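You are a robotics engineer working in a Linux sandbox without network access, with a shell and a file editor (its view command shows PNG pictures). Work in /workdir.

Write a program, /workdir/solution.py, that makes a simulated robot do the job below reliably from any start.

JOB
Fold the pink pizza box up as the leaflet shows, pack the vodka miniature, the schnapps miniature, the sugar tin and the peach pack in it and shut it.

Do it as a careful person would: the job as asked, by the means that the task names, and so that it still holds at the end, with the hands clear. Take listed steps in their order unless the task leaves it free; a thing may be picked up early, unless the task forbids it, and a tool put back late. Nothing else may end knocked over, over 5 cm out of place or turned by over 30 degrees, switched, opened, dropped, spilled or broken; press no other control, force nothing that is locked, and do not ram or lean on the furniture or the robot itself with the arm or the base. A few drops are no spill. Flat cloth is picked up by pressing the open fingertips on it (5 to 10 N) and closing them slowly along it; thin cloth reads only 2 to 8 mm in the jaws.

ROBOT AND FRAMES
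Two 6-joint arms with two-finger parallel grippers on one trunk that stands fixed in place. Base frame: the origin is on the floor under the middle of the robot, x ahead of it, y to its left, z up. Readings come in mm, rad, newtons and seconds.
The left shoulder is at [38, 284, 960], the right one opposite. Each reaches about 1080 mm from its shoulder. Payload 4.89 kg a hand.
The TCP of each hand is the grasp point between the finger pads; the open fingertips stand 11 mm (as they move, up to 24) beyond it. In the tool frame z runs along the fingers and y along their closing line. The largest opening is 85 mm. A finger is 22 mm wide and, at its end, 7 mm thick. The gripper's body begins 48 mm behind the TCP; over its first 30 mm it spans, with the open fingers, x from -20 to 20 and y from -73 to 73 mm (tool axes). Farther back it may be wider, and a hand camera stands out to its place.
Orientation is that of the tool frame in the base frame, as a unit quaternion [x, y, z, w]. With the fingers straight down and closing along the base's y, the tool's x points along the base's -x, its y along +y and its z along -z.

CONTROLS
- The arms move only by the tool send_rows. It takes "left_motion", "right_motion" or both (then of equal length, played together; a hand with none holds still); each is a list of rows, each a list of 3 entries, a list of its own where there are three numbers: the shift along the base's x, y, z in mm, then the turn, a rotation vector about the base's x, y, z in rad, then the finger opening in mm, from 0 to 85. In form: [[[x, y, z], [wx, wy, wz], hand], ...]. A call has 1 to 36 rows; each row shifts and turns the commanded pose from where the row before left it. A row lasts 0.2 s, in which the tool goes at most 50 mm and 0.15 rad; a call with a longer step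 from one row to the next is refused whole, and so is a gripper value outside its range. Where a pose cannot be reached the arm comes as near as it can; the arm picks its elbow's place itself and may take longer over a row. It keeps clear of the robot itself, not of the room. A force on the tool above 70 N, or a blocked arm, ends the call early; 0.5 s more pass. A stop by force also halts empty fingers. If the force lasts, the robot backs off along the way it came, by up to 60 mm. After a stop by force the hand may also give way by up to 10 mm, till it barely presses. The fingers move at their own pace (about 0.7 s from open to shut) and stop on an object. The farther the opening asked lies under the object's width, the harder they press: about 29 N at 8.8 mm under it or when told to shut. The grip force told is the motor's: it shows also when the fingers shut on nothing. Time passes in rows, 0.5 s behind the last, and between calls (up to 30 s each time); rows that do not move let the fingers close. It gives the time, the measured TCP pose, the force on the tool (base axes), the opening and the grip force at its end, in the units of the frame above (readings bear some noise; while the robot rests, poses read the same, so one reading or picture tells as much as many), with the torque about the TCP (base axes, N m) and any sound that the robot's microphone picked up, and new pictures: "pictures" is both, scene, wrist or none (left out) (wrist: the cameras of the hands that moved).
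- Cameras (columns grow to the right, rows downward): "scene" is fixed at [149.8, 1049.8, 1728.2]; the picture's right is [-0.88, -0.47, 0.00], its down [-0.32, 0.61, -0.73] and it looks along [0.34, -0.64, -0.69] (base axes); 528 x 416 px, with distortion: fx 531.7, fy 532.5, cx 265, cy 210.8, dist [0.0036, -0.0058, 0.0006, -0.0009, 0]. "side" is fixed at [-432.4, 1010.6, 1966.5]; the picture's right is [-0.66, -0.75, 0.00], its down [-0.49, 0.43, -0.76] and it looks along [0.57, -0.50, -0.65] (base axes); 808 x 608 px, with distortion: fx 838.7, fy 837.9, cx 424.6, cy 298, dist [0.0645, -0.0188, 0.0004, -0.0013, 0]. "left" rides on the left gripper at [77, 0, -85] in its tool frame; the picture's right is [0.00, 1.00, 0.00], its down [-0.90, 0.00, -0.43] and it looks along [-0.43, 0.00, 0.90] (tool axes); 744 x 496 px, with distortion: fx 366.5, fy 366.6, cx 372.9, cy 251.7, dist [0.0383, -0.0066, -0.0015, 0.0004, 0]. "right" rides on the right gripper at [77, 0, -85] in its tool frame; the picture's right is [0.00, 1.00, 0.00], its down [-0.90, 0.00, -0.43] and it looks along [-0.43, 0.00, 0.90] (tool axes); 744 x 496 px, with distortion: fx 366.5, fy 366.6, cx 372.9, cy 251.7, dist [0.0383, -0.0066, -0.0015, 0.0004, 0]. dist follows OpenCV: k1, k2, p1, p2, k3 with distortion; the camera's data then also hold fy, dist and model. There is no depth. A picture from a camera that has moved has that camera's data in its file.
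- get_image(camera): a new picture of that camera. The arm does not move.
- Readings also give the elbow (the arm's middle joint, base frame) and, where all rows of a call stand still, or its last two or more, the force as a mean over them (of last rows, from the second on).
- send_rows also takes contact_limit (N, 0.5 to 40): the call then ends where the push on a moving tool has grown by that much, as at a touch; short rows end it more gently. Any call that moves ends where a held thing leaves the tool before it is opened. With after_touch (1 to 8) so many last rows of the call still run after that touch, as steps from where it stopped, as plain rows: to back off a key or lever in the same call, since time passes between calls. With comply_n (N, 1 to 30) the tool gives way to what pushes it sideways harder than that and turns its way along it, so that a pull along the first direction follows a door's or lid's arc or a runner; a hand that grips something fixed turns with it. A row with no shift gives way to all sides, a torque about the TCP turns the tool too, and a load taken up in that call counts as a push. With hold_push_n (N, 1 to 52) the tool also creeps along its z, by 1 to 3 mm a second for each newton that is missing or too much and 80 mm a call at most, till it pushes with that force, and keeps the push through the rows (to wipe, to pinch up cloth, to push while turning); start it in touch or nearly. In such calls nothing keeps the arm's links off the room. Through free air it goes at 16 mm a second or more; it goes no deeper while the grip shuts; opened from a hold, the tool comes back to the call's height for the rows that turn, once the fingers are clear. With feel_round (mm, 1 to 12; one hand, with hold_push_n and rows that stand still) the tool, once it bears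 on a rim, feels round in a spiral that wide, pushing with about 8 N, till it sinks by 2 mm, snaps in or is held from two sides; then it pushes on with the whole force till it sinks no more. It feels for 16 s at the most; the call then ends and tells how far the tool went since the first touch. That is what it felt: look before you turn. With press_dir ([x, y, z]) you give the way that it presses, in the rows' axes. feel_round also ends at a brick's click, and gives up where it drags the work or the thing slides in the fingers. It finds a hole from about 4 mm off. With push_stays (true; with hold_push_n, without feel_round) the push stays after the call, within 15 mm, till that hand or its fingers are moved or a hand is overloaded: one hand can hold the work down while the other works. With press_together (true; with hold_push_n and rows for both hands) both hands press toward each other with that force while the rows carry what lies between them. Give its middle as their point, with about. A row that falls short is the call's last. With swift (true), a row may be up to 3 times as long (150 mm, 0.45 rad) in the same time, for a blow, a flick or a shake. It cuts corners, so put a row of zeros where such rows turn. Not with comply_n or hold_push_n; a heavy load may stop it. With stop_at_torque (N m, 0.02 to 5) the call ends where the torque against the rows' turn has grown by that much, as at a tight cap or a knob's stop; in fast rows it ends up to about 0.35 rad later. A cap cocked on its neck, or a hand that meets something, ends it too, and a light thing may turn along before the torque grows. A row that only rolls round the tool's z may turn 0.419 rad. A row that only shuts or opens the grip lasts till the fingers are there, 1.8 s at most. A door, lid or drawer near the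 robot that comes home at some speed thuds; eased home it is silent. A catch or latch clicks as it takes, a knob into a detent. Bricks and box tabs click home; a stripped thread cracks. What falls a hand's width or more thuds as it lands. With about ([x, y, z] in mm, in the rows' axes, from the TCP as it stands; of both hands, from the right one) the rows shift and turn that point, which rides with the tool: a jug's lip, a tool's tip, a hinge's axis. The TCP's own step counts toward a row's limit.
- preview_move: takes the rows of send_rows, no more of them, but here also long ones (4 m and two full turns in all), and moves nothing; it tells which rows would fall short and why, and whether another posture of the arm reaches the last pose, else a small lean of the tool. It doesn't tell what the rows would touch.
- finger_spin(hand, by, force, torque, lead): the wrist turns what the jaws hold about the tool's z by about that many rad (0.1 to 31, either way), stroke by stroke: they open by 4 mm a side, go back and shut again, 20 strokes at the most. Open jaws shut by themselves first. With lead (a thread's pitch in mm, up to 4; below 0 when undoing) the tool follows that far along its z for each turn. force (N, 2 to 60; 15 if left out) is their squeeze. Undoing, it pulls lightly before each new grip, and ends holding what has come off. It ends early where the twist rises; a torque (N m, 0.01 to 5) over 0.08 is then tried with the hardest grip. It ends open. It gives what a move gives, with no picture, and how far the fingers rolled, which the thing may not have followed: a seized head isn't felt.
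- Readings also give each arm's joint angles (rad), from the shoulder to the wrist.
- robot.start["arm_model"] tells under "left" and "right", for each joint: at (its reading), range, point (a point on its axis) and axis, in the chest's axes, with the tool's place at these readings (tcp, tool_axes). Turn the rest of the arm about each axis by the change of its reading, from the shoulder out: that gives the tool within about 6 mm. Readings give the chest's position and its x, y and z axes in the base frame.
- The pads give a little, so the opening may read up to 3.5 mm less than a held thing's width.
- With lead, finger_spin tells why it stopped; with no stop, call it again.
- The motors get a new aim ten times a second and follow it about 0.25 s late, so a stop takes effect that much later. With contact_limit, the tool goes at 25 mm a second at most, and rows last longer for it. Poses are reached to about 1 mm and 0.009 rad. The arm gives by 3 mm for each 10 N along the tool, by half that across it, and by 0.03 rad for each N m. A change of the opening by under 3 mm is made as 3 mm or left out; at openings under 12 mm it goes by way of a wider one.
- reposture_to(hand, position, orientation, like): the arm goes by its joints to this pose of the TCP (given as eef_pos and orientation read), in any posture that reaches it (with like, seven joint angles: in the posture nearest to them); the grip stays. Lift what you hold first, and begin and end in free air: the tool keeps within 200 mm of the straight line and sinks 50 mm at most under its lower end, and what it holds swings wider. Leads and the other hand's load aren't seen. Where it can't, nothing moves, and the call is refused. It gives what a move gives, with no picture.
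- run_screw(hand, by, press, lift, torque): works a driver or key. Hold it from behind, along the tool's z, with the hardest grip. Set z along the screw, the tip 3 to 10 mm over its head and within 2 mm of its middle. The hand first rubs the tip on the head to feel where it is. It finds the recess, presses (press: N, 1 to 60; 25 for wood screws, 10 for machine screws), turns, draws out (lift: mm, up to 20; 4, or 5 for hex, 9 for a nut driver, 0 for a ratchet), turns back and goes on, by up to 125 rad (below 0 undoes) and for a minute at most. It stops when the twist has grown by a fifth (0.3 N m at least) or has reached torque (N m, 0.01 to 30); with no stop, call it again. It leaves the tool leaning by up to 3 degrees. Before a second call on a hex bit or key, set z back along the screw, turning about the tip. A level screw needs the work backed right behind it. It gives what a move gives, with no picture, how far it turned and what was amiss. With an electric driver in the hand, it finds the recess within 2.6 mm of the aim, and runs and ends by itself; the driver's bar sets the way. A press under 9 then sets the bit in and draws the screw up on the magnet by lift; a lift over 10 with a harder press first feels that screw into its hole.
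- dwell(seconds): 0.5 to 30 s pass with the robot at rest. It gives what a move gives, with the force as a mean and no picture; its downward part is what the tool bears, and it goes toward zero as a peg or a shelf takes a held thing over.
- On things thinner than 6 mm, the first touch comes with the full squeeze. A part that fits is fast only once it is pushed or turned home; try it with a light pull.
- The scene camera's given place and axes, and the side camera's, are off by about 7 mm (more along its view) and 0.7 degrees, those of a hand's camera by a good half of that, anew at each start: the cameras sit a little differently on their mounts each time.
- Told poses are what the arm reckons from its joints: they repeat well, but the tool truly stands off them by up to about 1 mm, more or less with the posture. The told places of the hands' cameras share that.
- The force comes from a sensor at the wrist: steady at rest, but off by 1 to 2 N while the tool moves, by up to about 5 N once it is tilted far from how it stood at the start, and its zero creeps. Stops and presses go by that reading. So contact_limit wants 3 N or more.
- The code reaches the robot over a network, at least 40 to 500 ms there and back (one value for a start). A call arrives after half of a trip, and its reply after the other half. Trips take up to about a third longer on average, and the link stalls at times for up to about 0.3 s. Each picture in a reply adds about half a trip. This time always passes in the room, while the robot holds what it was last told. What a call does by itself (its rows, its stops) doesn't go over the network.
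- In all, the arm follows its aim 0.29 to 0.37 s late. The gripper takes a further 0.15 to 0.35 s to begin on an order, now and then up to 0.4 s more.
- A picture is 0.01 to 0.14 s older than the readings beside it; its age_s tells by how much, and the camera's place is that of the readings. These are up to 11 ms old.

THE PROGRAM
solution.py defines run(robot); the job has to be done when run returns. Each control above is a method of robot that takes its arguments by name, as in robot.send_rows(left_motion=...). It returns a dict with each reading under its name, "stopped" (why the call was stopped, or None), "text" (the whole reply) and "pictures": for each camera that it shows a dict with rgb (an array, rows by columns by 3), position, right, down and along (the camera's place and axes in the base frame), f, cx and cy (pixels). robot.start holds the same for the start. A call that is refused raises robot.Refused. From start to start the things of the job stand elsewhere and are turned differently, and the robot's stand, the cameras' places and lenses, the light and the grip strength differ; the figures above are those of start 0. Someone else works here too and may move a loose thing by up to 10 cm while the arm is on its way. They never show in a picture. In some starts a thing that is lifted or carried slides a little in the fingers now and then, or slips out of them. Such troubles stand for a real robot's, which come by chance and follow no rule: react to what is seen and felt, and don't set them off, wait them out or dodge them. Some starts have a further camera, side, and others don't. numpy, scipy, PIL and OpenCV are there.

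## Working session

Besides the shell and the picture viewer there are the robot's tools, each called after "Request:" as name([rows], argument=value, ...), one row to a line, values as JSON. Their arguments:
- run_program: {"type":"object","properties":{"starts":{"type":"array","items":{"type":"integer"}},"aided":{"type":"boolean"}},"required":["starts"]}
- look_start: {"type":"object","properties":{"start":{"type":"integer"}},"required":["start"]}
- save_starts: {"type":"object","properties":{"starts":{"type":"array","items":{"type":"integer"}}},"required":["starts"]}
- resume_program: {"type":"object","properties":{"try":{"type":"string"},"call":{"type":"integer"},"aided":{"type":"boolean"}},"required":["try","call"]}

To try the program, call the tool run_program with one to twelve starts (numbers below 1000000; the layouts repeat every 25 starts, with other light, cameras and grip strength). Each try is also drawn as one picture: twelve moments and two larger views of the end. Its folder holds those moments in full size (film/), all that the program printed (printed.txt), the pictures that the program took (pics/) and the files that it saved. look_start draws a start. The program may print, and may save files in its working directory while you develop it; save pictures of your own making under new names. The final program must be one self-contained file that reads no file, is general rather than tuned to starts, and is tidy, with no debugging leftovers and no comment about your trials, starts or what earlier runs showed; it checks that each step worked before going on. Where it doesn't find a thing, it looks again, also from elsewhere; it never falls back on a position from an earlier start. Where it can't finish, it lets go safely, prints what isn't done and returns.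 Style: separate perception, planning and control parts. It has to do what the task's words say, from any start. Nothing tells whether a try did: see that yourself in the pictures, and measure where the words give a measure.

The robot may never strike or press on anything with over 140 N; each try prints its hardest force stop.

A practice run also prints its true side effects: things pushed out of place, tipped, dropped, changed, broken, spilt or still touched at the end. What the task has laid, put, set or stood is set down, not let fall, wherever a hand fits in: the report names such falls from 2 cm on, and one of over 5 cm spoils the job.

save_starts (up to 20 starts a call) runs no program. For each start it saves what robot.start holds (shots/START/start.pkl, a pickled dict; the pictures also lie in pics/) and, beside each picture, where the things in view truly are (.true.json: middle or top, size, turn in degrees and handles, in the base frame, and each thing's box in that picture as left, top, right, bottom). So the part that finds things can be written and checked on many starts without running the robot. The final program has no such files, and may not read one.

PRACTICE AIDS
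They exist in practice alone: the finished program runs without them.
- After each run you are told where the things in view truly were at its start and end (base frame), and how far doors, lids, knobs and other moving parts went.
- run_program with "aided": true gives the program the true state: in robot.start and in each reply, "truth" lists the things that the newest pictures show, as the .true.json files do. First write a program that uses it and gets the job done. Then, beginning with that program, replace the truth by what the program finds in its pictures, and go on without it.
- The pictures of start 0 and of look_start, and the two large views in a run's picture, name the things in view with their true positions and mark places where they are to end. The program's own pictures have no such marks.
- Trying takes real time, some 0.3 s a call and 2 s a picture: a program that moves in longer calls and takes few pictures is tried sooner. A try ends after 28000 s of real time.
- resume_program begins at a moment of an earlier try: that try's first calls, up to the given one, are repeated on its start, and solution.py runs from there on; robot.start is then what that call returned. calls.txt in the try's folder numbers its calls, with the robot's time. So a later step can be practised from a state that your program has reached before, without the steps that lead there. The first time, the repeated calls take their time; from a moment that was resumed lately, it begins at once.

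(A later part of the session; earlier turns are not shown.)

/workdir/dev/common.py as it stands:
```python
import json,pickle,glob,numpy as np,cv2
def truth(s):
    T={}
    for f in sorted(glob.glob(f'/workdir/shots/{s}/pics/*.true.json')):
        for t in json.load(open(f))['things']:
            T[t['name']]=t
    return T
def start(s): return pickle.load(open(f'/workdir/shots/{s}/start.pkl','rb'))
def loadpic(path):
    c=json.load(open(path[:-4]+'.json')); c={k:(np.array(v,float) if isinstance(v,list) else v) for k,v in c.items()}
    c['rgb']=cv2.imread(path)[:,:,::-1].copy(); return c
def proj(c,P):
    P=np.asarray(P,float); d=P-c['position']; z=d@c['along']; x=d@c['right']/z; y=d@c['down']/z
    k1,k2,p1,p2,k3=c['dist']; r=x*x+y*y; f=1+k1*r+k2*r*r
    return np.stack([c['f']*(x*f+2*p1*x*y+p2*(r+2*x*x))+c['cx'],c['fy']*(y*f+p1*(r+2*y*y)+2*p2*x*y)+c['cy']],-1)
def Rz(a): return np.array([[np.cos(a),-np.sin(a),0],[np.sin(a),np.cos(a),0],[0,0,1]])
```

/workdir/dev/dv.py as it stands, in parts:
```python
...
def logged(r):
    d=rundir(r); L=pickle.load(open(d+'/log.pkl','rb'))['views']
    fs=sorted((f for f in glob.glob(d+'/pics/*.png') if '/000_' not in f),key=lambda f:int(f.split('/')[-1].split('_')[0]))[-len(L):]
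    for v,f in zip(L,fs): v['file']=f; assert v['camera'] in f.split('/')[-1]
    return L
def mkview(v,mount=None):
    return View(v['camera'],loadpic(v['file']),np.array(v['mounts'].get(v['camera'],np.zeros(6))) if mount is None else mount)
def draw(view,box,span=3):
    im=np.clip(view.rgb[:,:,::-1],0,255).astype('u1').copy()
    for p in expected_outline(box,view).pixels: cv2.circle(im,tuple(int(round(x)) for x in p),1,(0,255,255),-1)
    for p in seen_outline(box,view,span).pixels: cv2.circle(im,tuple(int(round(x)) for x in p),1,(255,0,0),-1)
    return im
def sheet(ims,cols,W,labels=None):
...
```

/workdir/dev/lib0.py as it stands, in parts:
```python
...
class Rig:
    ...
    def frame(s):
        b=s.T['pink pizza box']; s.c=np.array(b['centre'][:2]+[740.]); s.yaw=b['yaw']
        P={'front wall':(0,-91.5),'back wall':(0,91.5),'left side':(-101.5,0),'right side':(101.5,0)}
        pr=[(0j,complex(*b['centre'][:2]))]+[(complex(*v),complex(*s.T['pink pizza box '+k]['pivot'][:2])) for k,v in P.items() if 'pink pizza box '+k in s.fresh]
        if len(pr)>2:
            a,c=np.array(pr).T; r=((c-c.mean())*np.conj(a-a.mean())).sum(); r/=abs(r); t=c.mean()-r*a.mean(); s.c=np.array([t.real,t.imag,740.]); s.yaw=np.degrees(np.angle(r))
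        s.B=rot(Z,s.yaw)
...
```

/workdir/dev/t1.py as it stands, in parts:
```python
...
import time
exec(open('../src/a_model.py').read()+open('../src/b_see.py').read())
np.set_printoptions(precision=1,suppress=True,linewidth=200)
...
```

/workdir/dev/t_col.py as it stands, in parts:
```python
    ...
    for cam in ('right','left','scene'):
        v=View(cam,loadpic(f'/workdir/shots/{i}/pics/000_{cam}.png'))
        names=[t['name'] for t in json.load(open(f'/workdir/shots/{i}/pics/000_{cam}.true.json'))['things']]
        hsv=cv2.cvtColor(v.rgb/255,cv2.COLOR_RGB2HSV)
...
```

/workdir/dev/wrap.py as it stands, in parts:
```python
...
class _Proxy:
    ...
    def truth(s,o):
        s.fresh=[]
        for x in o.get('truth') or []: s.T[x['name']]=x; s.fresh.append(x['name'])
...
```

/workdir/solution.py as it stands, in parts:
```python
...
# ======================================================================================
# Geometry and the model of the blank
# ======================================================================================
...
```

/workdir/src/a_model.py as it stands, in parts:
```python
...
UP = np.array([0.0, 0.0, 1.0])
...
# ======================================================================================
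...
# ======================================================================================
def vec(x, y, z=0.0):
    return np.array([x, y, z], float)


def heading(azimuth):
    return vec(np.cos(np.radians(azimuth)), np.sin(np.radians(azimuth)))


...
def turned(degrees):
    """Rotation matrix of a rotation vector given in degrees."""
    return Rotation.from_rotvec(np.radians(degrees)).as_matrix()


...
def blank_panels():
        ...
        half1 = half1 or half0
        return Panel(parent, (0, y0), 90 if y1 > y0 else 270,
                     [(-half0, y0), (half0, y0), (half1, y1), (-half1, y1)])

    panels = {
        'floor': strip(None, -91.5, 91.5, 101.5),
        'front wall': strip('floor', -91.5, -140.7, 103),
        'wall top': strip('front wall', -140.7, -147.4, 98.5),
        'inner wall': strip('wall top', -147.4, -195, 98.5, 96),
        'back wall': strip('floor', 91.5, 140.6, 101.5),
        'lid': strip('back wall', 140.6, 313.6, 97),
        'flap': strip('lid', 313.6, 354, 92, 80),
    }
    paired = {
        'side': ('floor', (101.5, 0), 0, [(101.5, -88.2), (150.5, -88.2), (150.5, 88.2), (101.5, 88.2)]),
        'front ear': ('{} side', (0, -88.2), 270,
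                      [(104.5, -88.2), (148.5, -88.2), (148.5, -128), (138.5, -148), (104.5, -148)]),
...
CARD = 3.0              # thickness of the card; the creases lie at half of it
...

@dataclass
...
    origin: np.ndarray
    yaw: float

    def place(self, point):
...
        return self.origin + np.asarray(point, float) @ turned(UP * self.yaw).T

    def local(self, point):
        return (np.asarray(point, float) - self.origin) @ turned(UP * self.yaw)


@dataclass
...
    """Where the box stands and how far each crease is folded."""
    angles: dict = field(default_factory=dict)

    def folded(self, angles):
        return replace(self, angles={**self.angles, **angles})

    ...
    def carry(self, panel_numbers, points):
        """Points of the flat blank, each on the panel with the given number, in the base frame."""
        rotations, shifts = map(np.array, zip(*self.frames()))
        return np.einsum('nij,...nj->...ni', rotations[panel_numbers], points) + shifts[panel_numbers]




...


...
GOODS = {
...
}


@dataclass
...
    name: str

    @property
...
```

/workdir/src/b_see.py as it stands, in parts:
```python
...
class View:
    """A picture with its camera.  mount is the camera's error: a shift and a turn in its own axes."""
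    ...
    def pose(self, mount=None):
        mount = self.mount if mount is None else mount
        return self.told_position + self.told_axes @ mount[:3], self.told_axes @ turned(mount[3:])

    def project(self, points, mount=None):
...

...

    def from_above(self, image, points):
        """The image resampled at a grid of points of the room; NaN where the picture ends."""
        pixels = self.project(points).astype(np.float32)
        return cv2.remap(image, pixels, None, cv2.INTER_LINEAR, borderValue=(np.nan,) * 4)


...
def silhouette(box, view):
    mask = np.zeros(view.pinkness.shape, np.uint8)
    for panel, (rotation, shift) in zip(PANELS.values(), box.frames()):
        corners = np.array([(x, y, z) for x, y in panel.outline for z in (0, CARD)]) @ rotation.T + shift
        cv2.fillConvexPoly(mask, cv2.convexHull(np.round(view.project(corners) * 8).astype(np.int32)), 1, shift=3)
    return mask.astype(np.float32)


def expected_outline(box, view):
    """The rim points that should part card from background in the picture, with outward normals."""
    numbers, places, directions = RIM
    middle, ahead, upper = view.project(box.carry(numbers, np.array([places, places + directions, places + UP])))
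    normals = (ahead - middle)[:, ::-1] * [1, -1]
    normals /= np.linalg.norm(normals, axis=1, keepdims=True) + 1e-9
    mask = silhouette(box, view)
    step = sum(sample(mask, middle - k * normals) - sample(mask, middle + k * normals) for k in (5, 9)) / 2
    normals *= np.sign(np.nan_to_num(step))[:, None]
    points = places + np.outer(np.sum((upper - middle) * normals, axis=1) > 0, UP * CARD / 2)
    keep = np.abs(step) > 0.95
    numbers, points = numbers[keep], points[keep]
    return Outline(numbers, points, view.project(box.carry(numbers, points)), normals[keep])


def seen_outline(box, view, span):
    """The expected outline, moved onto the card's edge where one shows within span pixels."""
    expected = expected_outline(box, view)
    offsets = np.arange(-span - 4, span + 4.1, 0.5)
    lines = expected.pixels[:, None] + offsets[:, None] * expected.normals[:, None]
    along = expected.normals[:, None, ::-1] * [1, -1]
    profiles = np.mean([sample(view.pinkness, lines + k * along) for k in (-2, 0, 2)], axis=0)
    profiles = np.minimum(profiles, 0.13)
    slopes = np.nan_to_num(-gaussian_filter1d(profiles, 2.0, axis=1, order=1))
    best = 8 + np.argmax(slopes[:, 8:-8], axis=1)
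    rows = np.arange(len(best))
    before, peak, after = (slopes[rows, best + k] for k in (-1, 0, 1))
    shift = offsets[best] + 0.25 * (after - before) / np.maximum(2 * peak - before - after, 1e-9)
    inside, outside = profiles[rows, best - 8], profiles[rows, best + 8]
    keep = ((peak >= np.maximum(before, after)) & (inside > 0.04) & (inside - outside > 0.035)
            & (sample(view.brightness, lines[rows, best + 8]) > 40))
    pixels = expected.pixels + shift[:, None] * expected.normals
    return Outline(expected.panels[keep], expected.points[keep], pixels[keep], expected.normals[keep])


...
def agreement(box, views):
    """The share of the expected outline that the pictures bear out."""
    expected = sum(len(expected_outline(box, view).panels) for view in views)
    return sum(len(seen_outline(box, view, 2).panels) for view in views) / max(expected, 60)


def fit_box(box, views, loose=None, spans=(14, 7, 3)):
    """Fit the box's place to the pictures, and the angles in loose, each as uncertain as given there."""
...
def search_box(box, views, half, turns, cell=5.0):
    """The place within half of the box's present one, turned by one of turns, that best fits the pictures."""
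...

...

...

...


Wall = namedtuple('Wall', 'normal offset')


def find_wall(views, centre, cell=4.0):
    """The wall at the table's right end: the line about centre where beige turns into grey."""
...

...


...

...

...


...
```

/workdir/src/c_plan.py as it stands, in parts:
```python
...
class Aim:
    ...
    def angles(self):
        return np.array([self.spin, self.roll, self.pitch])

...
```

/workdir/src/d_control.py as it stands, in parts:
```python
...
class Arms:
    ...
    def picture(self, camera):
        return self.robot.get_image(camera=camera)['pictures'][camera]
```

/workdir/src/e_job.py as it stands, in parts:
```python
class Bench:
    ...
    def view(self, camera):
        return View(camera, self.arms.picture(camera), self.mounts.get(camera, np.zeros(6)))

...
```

View /workdir/dev/m.png

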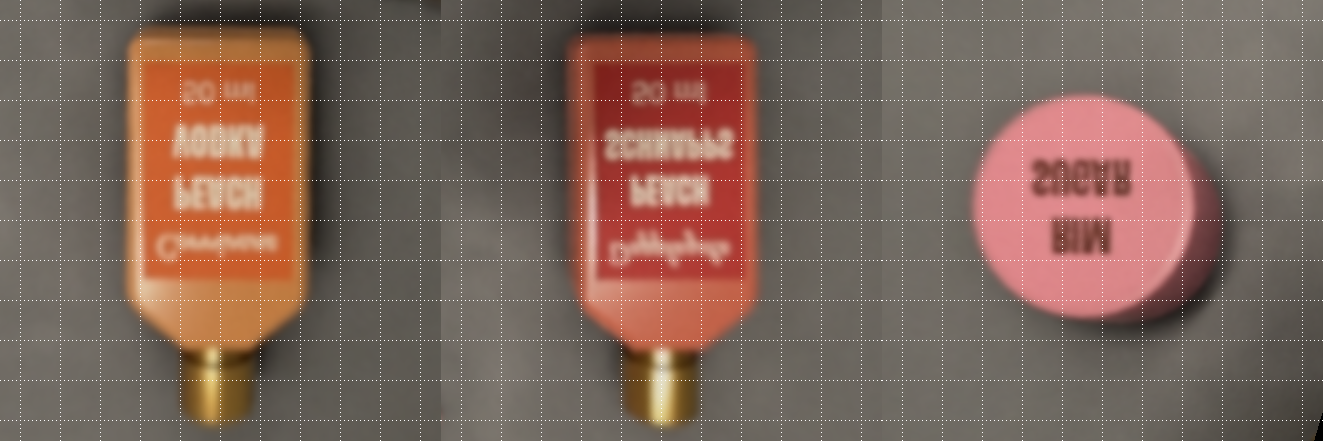

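```bash
cd /workdir && python3 - <<'E'
import re
a=open('src/a_model.py').read()
a=a.replace("# Geometry and the model of the blank","# Geometry and the models of the blank and the goods")
old=a[a.index("@dataclass\nclass Box:"):a.index("    def folded(self, angles):")]
new='''@dataclass
class Frame:
    """A level frame on the table."""
    origin: np.ndarray
    yaw: float

    def place(self, point):
        """A point of this frame in the base frame."""
        return self.origin + np.asarray(point, float) @ turned(UP * self.yaw).T

    def local(self, point):
        return (np.asarray(point, float) - self.origin) @ turned(UP * self.yaw)


@dataclass
class Box(Frame):
    """Where the box stands and how far each crease is folded."""
    angles: dict = field(default_factory=dict)

'''
a=a.replace(old,new)
a+='''

def prism(outline, bottom, top):
    return [(x, sign * y, z) for x, y in outline for sign in (-1, 1) for z in (bottom, top)]


# hull: corners, the long axis along x; hues: the range of its colour; grip: x of the grip point;
# turns: the turns under which it can be gripped; slot: its place in the box.
Kind = namedtuple('Kind', 'hull hues width grip turns slot')
BOTTLE = np.array(prism([(-47, 19), (-44, 22), (20, 22)], 5, 16) + prism([(-45, 18), (18, 18)], 0, 21)
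                  + prism([(47, 6.5)], 4.5, 16.5))
TIN = np.array(prism([26.5 * heading(angle)[:2] for angle in range(0, 181, 15)], 1, 19.5))
CARTON = np.array(prism([(-37.5, 24), (37.5, 24)], 0, 20))
GOODS = {
    'vodka miniature': Kind(BOTTLE, (16, 45), 44, -9, (0, 180), vec(-41, 42)),
    'schnapps miniature': Kind(BOTTLE, (-15, 16), 44, -9, (0, 180), vec(-41, -23)),
    'sugar tin': Kind(TIN, (-45, 15), 53, 0, range(0, 360, 15), vec(42, 46)),
    'peach pack': Kind(CARTON, (32, 65), 48, 0, (0, 180), vec(50, -24)),
}


@dataclass
class Thing(Frame):
    """One of the goods as it lies on the table."""
    name: str

    @property
    def kind(self):
        return GOODS[self.name]
'''
open('src/a_model.py','w').write(a)
b=open('src/b_see.py').read()
b=b.replace('''    def from_above(self, image, points):''','''    def on_level(self, pixels, height):
        """Where the pixels' rays meet a level plane."""
        position, axes = self.pose()
        plain = cv2.undistortPoints(((pixels - self.centre) / self.focal)[:, None], np.eye(3), np.array(self.distortion, float))
        rays = np.c_[plain[:, 0], np.ones(len(plain))] @ axes.T
        return position + rays * (height - position[2]) / np.minimum(rays[:, 2:], -0.05)

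    def from_above(self, image, points):''')
b=b.replace("\n\n\n\n\nWall =",'''


def likeliest(box, view, changes):
    """The box as it is or with one of the changed angles, whichever covers the picture's pink best."""
    evidence = np.clip((view.pinkness - 0.05) / 0.03, -1, 1) * (view.brightness > 60)

    def merit(change):
        surprise = sum(abs(angle - box.angles.get(name, 0)) for name, angle in change.items())
        return np.sum(silhouette(box.folded(change), view) * evidence) - 10 * surprise

    return box.folded(max([{}, *changes], key=merit))


Wall =''')
b+='''

def coloured_patches(view):
    """Contours and hues of the patches that are much redder than the grey table and wholly in the picture."""
    grey = (view.brightness > 60) & (view.rgb.min(axis=2) > 0.75 * view.brightness)
    cast = np.median(view.rgb[grey], axis=0) if grey.any() else np.ones(3)
    balanced = (view.rgb * cast.mean() / cast).astype(np.float32)
    redness = (balanced[..., 0] - balanced[..., 1:].min(axis=2)) / (balanced[..., 0] + 30)
    hues = (cv2.cvtColor(balanced / 255, cv2.COLOR_RGB2HSV)[..., 0] + 180) % 360 - 180
    for level, darkest in ((0.11, 45), (0.2, 45), (0.2, 100), (0.38, 60)):
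        mask = ((redness > level) & (view.brightness > darkest)).astype(np.uint8)
        mask = cv2.morphologyEx(mask, cv2.MORPH_CLOSE, np.ones((3, 3), np.uint8))
        for contour in cv2.findContours(mask, cv2.RETR_LIST, cv2.CHAIN_APPROX_SIMPLE)[0]:
            pixels = contour[:, 0].astype(float)
            if cv2.contourArea(contour) > 300 and pixels.min() > 1 and np.all(pixels < np.array(mask.shape[::-1]) - 2):
                inside = cv2.drawContours(np.zeros_like(mask), [contour], 0, 1, cv2.FILLED) & mask
                yield pixels, np.median(hues[inside > 0])


def fit_thing(name, view, pixels, table):
    """The thing's pose that best explains a contour, and the misfit that remains."""
    directions = np.array([heading(azimuth) for azimuth in range(0, 360, 10)]).T
    eye = view.pose()[0]
    contour = view.on_level(pixels, table + 10)
    (x, y), (width, length), turn = cv2.minAreaRect(contour[:, :2].astype(np.float32))
    if not (35 < min(width, length) and max(width, length) < 130):
        return np.inf, None

    def errors(pose):
        rays = Frame(vec(*pose[:2], table), pose[2]).place(GOODS[name].hull) - eye
        shadow = eye + rays * (table + 10 - eye[2]) / rays[:, 2:]
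        return np.max(shadow @ directions, axis=0) - np.max(contour @ directions, axis=0)

    fit = min((least_squares(errors, [x, y, turn + quarter], max_nfev=12) for quarter in range(0, 360, 90)),
              key=lambda fit: fit.cost)
    return np.sqrt(np.mean(fit.fun ** 2)), Thing(vec(*fit.x[:2], table), fit.x[2], name)


def find_things(view, table):
    """The goods that show whole in the picture, by name."""
    fits = [fit_thing(name, view, pixels, table) for pixels, hue in coloured_patches(view)
            for name, kind in GOODS.items() if kind.hues[0] <= hue < kind.hues[1]]
    return {thing.name: thing for misfit, thing in sorted(fits, key=lambda fit: -fit[0]) if misfit < 2.2}
'''
open('src/b_see.py','w').write(b)
E
cd dev && cat > t_items.py <<'E'
from dv import *
import dv,time
orig=dv.fit_thing; M={}
def ft(*a):
    r=orig(*a); M[id(r[1])]=r[0]; K.append(r); return r
K=[]; dv.fit_thing=ft
def rep(tag,v,T,names):
    F=find_things(v,740); s=tag
    for n in GOODS:
        if n in F and n in T:
            e=F[n].origin[:2]-T[n]['centre'][:2]; dy=(F[n].yaw-T[n]['yaw']-90+90)%180-90
            s+=f" {n[:4]} {np.hypot(*e):.1f}/{0 if 'tin' in n else dy:.0f}/m{M[id(F[n])]:.1f}"
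        elif n in F: s+=f' FALSE {n}'
        elif n in names:
            p=v.project(np.array(T[n]['centre'])); s+=f" miss-{n[:4]}({p[0]:.0f},{p[1]:.0f})"
    print(s)
if __name__=='__main__':
    for r in ('033_start12','033_start20'):
        L=logged(r)
        for v in L[14:]: rep(f"{r} {v['n']}",mkview(v),v['T'],v['fresh'])
    t=time.time()
    for i in range(25):
        cam='right'
        v=View(cam,loadpic(f'/workdir/shots/{i}/pics/000_{cam}.png'))
        rep(f'{i}{cam[0]}',v,truth(i),[t['name'] for t in json.load(open(f'/workdir/shots/{i}/pics/000_{cam}.true.json'))['things']])
    print((time.time()-t)/25)
E
python3 t_items.py
```

```text
033_start12 35 miss-vodk(241,339) schn 0.8/-1/m1.1 suga 1.4/0/m1.2 peac 2.1/0/m0.9
033_start12 37 vodk 1.3/1/m0.6 schn 0.7/-0/m0.6 suga 1.3/0/m0.8 miss-peac(261,314)
033_start12 39 vodk 0.8/0/m0.4 miss-schn(617,374) miss-suga(660,467) peac 1.2/-0/m1.0
033_start12 41 miss-vodk(-33,-57) schn 0.5/-0/m0.6 suga 0.9/0/m0.6 peac 2.1/0/m0.4
033_start12 43 miss-vodk(-7679,-7804) miss-schn(123,-155) suga 1.4/0/m0.4 miss-peac(-219,161)
033_start20 35 vodk 1.3/-2/m0.7 schn 0.5/1/m0.5 suga 0.9/0/m0.9 peac 0.4/1/m0.8
0r vodk 5.8/-0/m0.5 schn 5.4/-1/m0.7 suga 5.9/0/m0.7 peac 5.3/-0/m0.5
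1r vodk 5.8/-1/m1.0 schn 2.8/0/m0.5 suga 6.4/0/m0.4 peac 10.2/1/m0.9
2r miss-vodk(563,408) schn 8.7/-0/m0.9 suga 9.5/0/m1.1 peac 9.1/-1/m0.6
3r vodk 13.5/-2/m0.6 schn 8.3/-0/m1.0 miss-suga(588,351) miss-peac(522,336)
4r vodk 4.6/-0/m0.6 schn 1.1/1/m1.1 miss-suga(560,381) peac 1.8/0/m0.8
5r vodk 8.7/0/m0.7 schn 6.7/-1/m1.1 suga 7.8/0/m0.8 peac 11.6/-0/m0.8
6r vodk 6.6/-0/m0.5 schn 4.9/0/m0.5 suga 8.3/0/m1.3 peac 4.5/-0/m0.7
7r vodk 8.6/1/m1.5 schn 8.5/-0/m1.0 suga 7.3/0/m0.9 peac 9.8/1/m0.7
8r vodk 0.6/1/m0.8 schn 2.1/0/m1.1 suga 2.2/0/m0.5 peac 1.8/0/m0.8
9r vodk 7.5/-0/m0.7 miss-schn(555,354) miss-suga(498,340) peac 11.8/2/m0.7
10r vodk 12.5/0/m1.5 schn 7.2/1/m1.0 suga 7.6/0/m0.4 peac 10.1/0/m0.4
11r vodk 1.8/-0/m0.7 schn 1.9/-0/m0.9 miss-suga(484,255) peac 1.9/1/m0.7
12r vodk 4.4/1/m0.6 schn 4.9/1/m1.2 miss-suga(586,366) peac 5.5/1/m0.9
13r miss-vodk(423,492) miss-schn(550,450) miss-suga(539,389) miss-peac(497,513)
14r vodk 2.7/1/m0.9 schn 5.4/1/m0.8 suga 5.0/0/m0.7 miss-peac(463,475)
15r vodk 2.2/-1/m0.6 schn 4.0/0/m0.7 suga 2.4/0/m0.8 peac 7.3/-5/m1.8
16r vodk 2.3/0/m0.7 schn 3.8/0/m0.9 suga 1.7/0/m1.9 peac 3.3/-0/m1.0
17r vodk 5.7/-1/m0.6 schn 7.0/0/m0.6 miss-suga(526,405) peac 5.6/-1/m0.7
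18r vodk 12.2/-1/m0.8 schn 13.8/-1/m1.4 miss-suga(531,432) peac 15.0/-0/m1.4
19r vodk 11.6/0/m0.7 schn 11.3/1/m0.8 miss-suga(565,421) peac 14.6/2/m1.2
20r vodk 5.3/-5/m1.8 schn 4.8/1/m0.8 miss-suga(574,423) peac 5.7/1/m0.7
21r vodk 4.7/1/m0.8 schn 3.6/0/m0.7 miss-suga(593,359) peac 5.7/-0/m0.6
22r vodk 2.2/0/m1.2 schn 3.9/-0/m0.5 miss-suga(603,372) miss-peac(509,371)
23r vodk 3.3/1/m1.1 schn 4.0/0/m0.6 miss-suga(562,380) miss-peac(489,373)
24r vodk 7.7/0/m0.6 schn 6.2/-0/m1.1 suga 10.9/0/m0.6 miss-peac(533,396)
0.23593109130859374
```

```bash
cd /workdir/dev && cat > t_refind.py <<'E'
from dv import *
import time
rng=np.random.default_rng(0)
def support(box,v): return 2*len(seen_outline(box,v,2).panels)-len(expected_outline(box,v).panels)
for r in sys.argv[1:]:
  for v in logged(r)[14:]:
    if not v['tag'][1].startswith('hold'): continue
    w=mkview(v); b=Box(np.array(v['origin']),v['yaw'],v['angles']); f=fit_box(b,[w]); t=v['true']
    s=f"{v['n']} {v['tag'][2]} ag{agreement(f,[w]):.2f} s{support(f,w)} e{np.linalg.norm((f.origin-t[0])[:2]):.1f} |"
    t0=time.time()
    for d in (0,40,70,100):
        p=replace(b,origin=b.origin+d*heading(rng.uniform(0,360)),yaw=b.yaw+rng.uniform(-.2,.2)*d)
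        g=fit_box(p,[w]); h=search_box(p,[w],130,range(-30,31,3)); h=fit_box(search_box(h,[w],40,range(-6,7,2)),[w])
        s+=f" {agreement(g,[w]):.2f}/{support(g,w)}>{agreement(h,[w]):.2f}/{support(h,w)} e{np.linalg.norm((h.origin-t[0])[:2]):.0f};"
    print(s,f'{(time.time()-t0)/4:.1f}s')
E
python3 t_refind.py 034_start6 034_start20
cat > t_ang.py <<'E'
from dv import *
for r in sys.argv[1:]:
  prev={}
  for v in logged(r)[14:]:
    w=mkview(v); b=Box(np.array(v['origin']),v['yaw'],v['angles']); t=v['true']
    new=[k for k in v['angles'] if v['angles'][k]>30 and prev.get(k,0)<=0]; prev=v['angles']
    if not new: continue
    ch=[{k:a for k in new} for a in range(-40 if 'ear' in new[0] else 0,121,5)]
    l=likeliest(b,w,ch); f=fit_box(l,[w],{k:5 for k in new})
    print(r,v['n'],[(k,round(b.angles[k]),l.angles[k],round(f.angles[k]),t[2].get(k)) for k in new],f"ag{agreement(f,[w]):.2f}",f.local(t[0])[:2])
E
python3 t_ang.py 034_start6 034_start20 034_start16
```

```text
35 fold_side:2 ag0.91 s131 e2.4 | 0.91/131>0.91/131 e2; 0.91/131>0.91/131 e2; 0.01/-219>0.91/131 e2; 0.01/-192>0.91/131 e2; 0.1s
58 fold_side:2 ag0.84 s100 e0.8 | 0.84/100>0.84/99 e1; 0.19/-82>0.85/100 e1; 0.19/-101>0.85/99 e1; 0.07/-93>0.84/100 e1; 0.2s
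92 fold_front:1 ag0.82 s114 e1.8 | 0.82/114>0.82/114 e2; 0.81/109>0.82/114 e2; 0.10/-133>0.82/114 e2; 0.14/-135>0.82/112 e2; 0.2s
156 fold_back_ears:2 ag0.52 s7 e1.6 | 0.52/7>0.53/11 e2; 0.19/-118>0.53/10 e2; 0.15/-118>0.53/11 e2; 0.11/-106>0.52/8 e2; 0.2s
179 fold_wings:1 ag0.90 s98 e2.1 | 0.90/98>0.90/98 e2; 0.89/96>0.90/98 e2; 0.01/-103>0.90/98 e2; 0.10/-86>0.90/98 e2; 0.2s
202 fold_wings:5 ag0.67 s92 e2.2 | 0.67/92>0.66/91 e2; 0.44/-46>0.67/92 e2; 0.08/-249>0.66/91 e2; 0.02/-130>0.66/91 e2; 0.2s
226 fold_flap:2 ag0.81 s64 e0.9 | 0.81/64>0.81/64 e1; 0.81/64>0.81/64 e1; 0.06/-96>0.81/64 e1; 0.00/-228>0.81/64 e1; 0.2s
248 raise_lid:2 ag0.54 s10 e2.3 | 0.54/10>0.46/-13 e7; 0.01/-192>0.53/7 e2; 0.09/-176>0.46/-12 e7; 0.06/-183>0.52/7 e2; 0.2s
35 fold_side:2 ag0.89 s122 e1.4 | 0.89/122>0.89/122 e1; 0.17/-88>0.89/122 e1; 0.29/-51>0.89/122 e1; 0.01/-200>0.89/122 e1; 0.1s
58 fold_side:2 ag0.78 s82 e0.8 | 0.78/82>0.78/82 e1; 0.35/-41>0.77/78 e1; 0.19/-63>0.80/84 e1; 0.04/-224>0.79/82 e1; 0.2s
92 fold_front:1 ag0.76 s88 e1.9 | 0.76/88>0.75/84 e2; 0.75/86>0.78/95 e2; 0.29/-59>0.75/87 e2; 0.08/-180>0.75/84 e2; 0.2s
034_start6 54 [('left side', 90, 95, 91, 88.8)] ag0.34 [ 0.8 -1.1]
034_start6 77 [('right side', 90, 95, 92, 90.2)] ag0.34 [ 0.2 -2.2]
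034_start6 88 [('right front ear', 83, 83.0, 83, 82.4)] ag0.52 [-2.9 -0.9]
034_start6 106 [('left front ear', 83, 83.0, 83, 83.2)] ag0.61 [ 1.7 -1.4]
034_start6 122 [('front wall', 49, 55, 48, 43.4), ('wall top', 58, 55, 89, 44.6)] ag0.71 [ 0.5 -2.1]
034_start6 167 [('right back ear', 83, 83.0, 83, 84.3)] ag0.37 [-1.4 -1.6]
034_start6 175 [('left back ear', 83, 83.0, 83, 83.2)] ag0.38 [-5.6 -0.2]
034_start6 198 [('right wing', 90, 100, 98, 95.5)] ag0.44 [ 0.3 -2. ]
034_start6 221 [('left wing', 90, 100, 98, 94.6)] ag0.33 [-0.1 -0.9]
034_start6 244 [('flap', 70, 45, 23, 18.3)] ag0.51 [ 0.4 -1.7]
034_start20 54 [('left side', 90, 95, 90, 88.4)] ag0.32 [ 0.5 -1.6]
034_start20 77 [('right side', 90, 90.0, 92, 86.7)] ag0.31 [-2.5 -1.2]
034_start20 88 [('right front ear', 83, 83.0, 83, 82.0)] ag0.52 [-3.7 -0.1]
034_start20 106 [('left front ear', 83, 83.0, 83, 83.4)] ag0.60 [ 1.1 -1.1]
034_start16 54 [('left side', 90, 45, 32, 17.8)] ag0.47 [ 1.2 -0.9]
034_start16 77 [('right side', 90, 95, 89, 88.4)] ag0.28 [ 1.9 -0. ]
034_start16 88 [('right front ear', 83, 83.0, 84, 81.4)] ag0.51 [ 1.5 -0.8]
034_start16 106 [('left front ear', 83, -30, -21, -0.0)] ag0.26 [ 1.4 -0. ]
034_start16 122 [('front wall', 49, 60, 40, 49.9), ('wall top', 58, 60, 60, 37.2)] ag0.75 [ -1.3 -11.7]
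```

```bash
cd /workdir/dev && python3 -c "
from dv import *
ims=[];lab=[]
for v in logged('034_start6'):
    if v['n'] in (54,88,122,156,175,198):
        w=mkview(v); t=v['true']; b=Box(np.array(v['origin']),v['yaw'],v['angles']); ims.append(draw(w,fit_box(b,[w]))); lab.append(v['n'])
sheet(ims,3,560,lab)
"
```

```text
(no output)
```

View /workdir/dev/m.png

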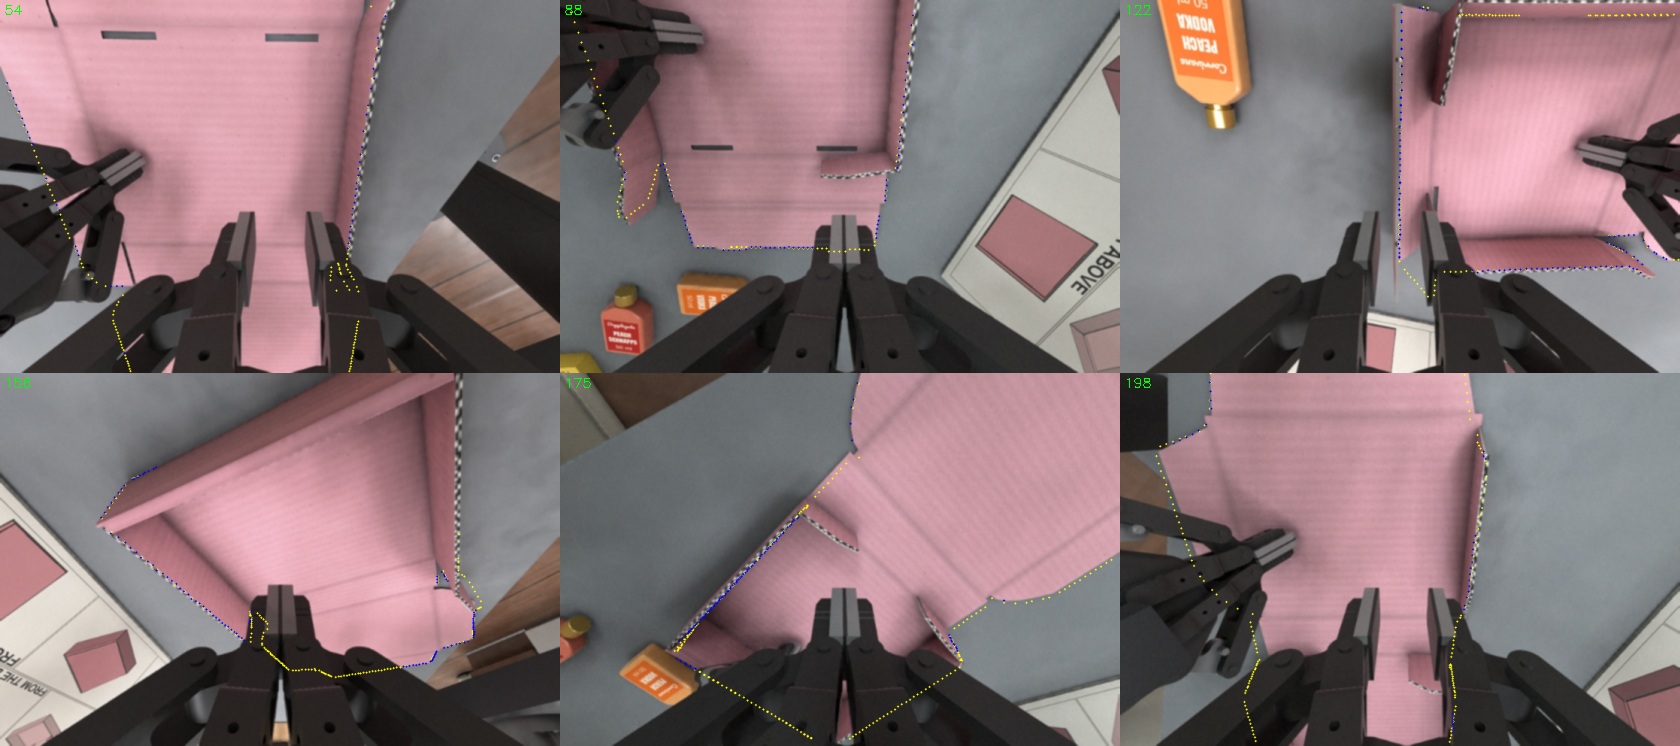

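```bash
cd /workdir/dev && cat > t_var.py <<'E'
from dv import *
import dv
src=open('../src/b_see.py').read()
eo=src[src.index('def expected_outline'):src.index('def seen_outline')]
old="points = places + np.outer(np.sum((upper - middle) * normals, axis=1) > 0, UP * CARD / 2)"
facing="a, b = box.carry(numbers, np.array([places, places + UP])); fc = np.sign(np.sum((b - a) * (view.pose()[0] - a), axis=1)); out = np.sign(np.sum((upper - middle) * normals, axis=1))\n    "
V={'old':eo,'face':eo.replace(old,facing+"points = places + np.outer(fc, UP * CARD / 2)"),'half':eo.replace(old,facing+"points = places + np.outer(fc * (fc == out), UP * CARD / 2)"),'q':eo.replace(old,facing+"points = places + np.outer(fc * np.where(fc == out,1,.5), UP * CARD / 2)")}
L=[v for r in ('034_start6','034_start20') for v in logged(r)[14:] if v['n']<240]
for k in (0,9,13):
    W=[mkview(v) for v in L]
    for w in W:
        if k: w.pinkness=cv2.morphologyEx(w.pinkness,cv2.MORPH_CLOSE,cv2.getStructuringElement(cv2.MORPH_ELLIPSE,(k,k)))
    for name,code in V.items():
        exec(code,dv.__dict__); E=[]
        for v,w in zip(L,W):
            b=Box(np.array(v['origin']),v['yaw'],v['angles']); f=fit_box(b,[w],{n:4 if 'ear' not in n and 'wall' not in n else 8 for n in b.angles if not('wall' in n and b.angles['inner wall']>50)}); t=v['true']
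            E.append([*f.local(t[0])[:2],t[1]-f.yaw])
        E=np.array(E); print(k,name,'rms',np.sqrt((E**2).mean(0)).round(2).tolist(),'max',np.abs(E).max(0),'mean',E.mean(0))
E
python3 t_var.py
```

```text
0 old rms [1.13, 1.64, 0.21] max [3.3 3.3 0.6] mean [ 0.  -1.3 -0.1]
0 face rms [1.01, 1.63, 0.18] max [2.7 2.9 0.4] mean [ 0.2 -1.4 -0.1]
0 half rms [0.87, 1.55, 0.19] max [2.7 2.8 0.4] mean [ 0.2 -1.4 -0.1]
0 q rms [0.89, 1.61, 0.17] max [2.6 3.  0.3] mean [ 0.2 -1.4 -0.1]
9 old rms [1.2, 1.63, 0.22] max [4.4 3.3 0.6] mean [ 0.  -1.4 -0.1]
9 face rms [1.01, 1.61, 0.18] max [2.9 2.7 0.3] mean [ 0.2 -1.4 -0.1]
9 half rms [0.87, 1.57, 0.17] max [3.  2.8 0.3] mean [ 0.1 -1.4 -0.1]
9 q rms [0.9, 1.59, 0.17] max [2.9 2.8 0.3] mean [ 0.2 -1.4 -0.1]
13 old rms [1.2, 1.67, 0.21] max [4.4 3.3 0.6] mean [ 0.  -1.4 -0.1]
13 face rms [1.05, 1.63, 0.18] max [2.9 2.8 0.3] mean [ 0.2 -1.4 -0.1]
13 half rms [0.87, 1.59, 0.17] max [3.1 2.9 0.3] mean [ 0.2 -1.4 -0.1]
13 q rms [0.92, 1.61, 0.17] max [3.  2.9 0.3] mean [ 0.1 -1.4 -0.1]
```

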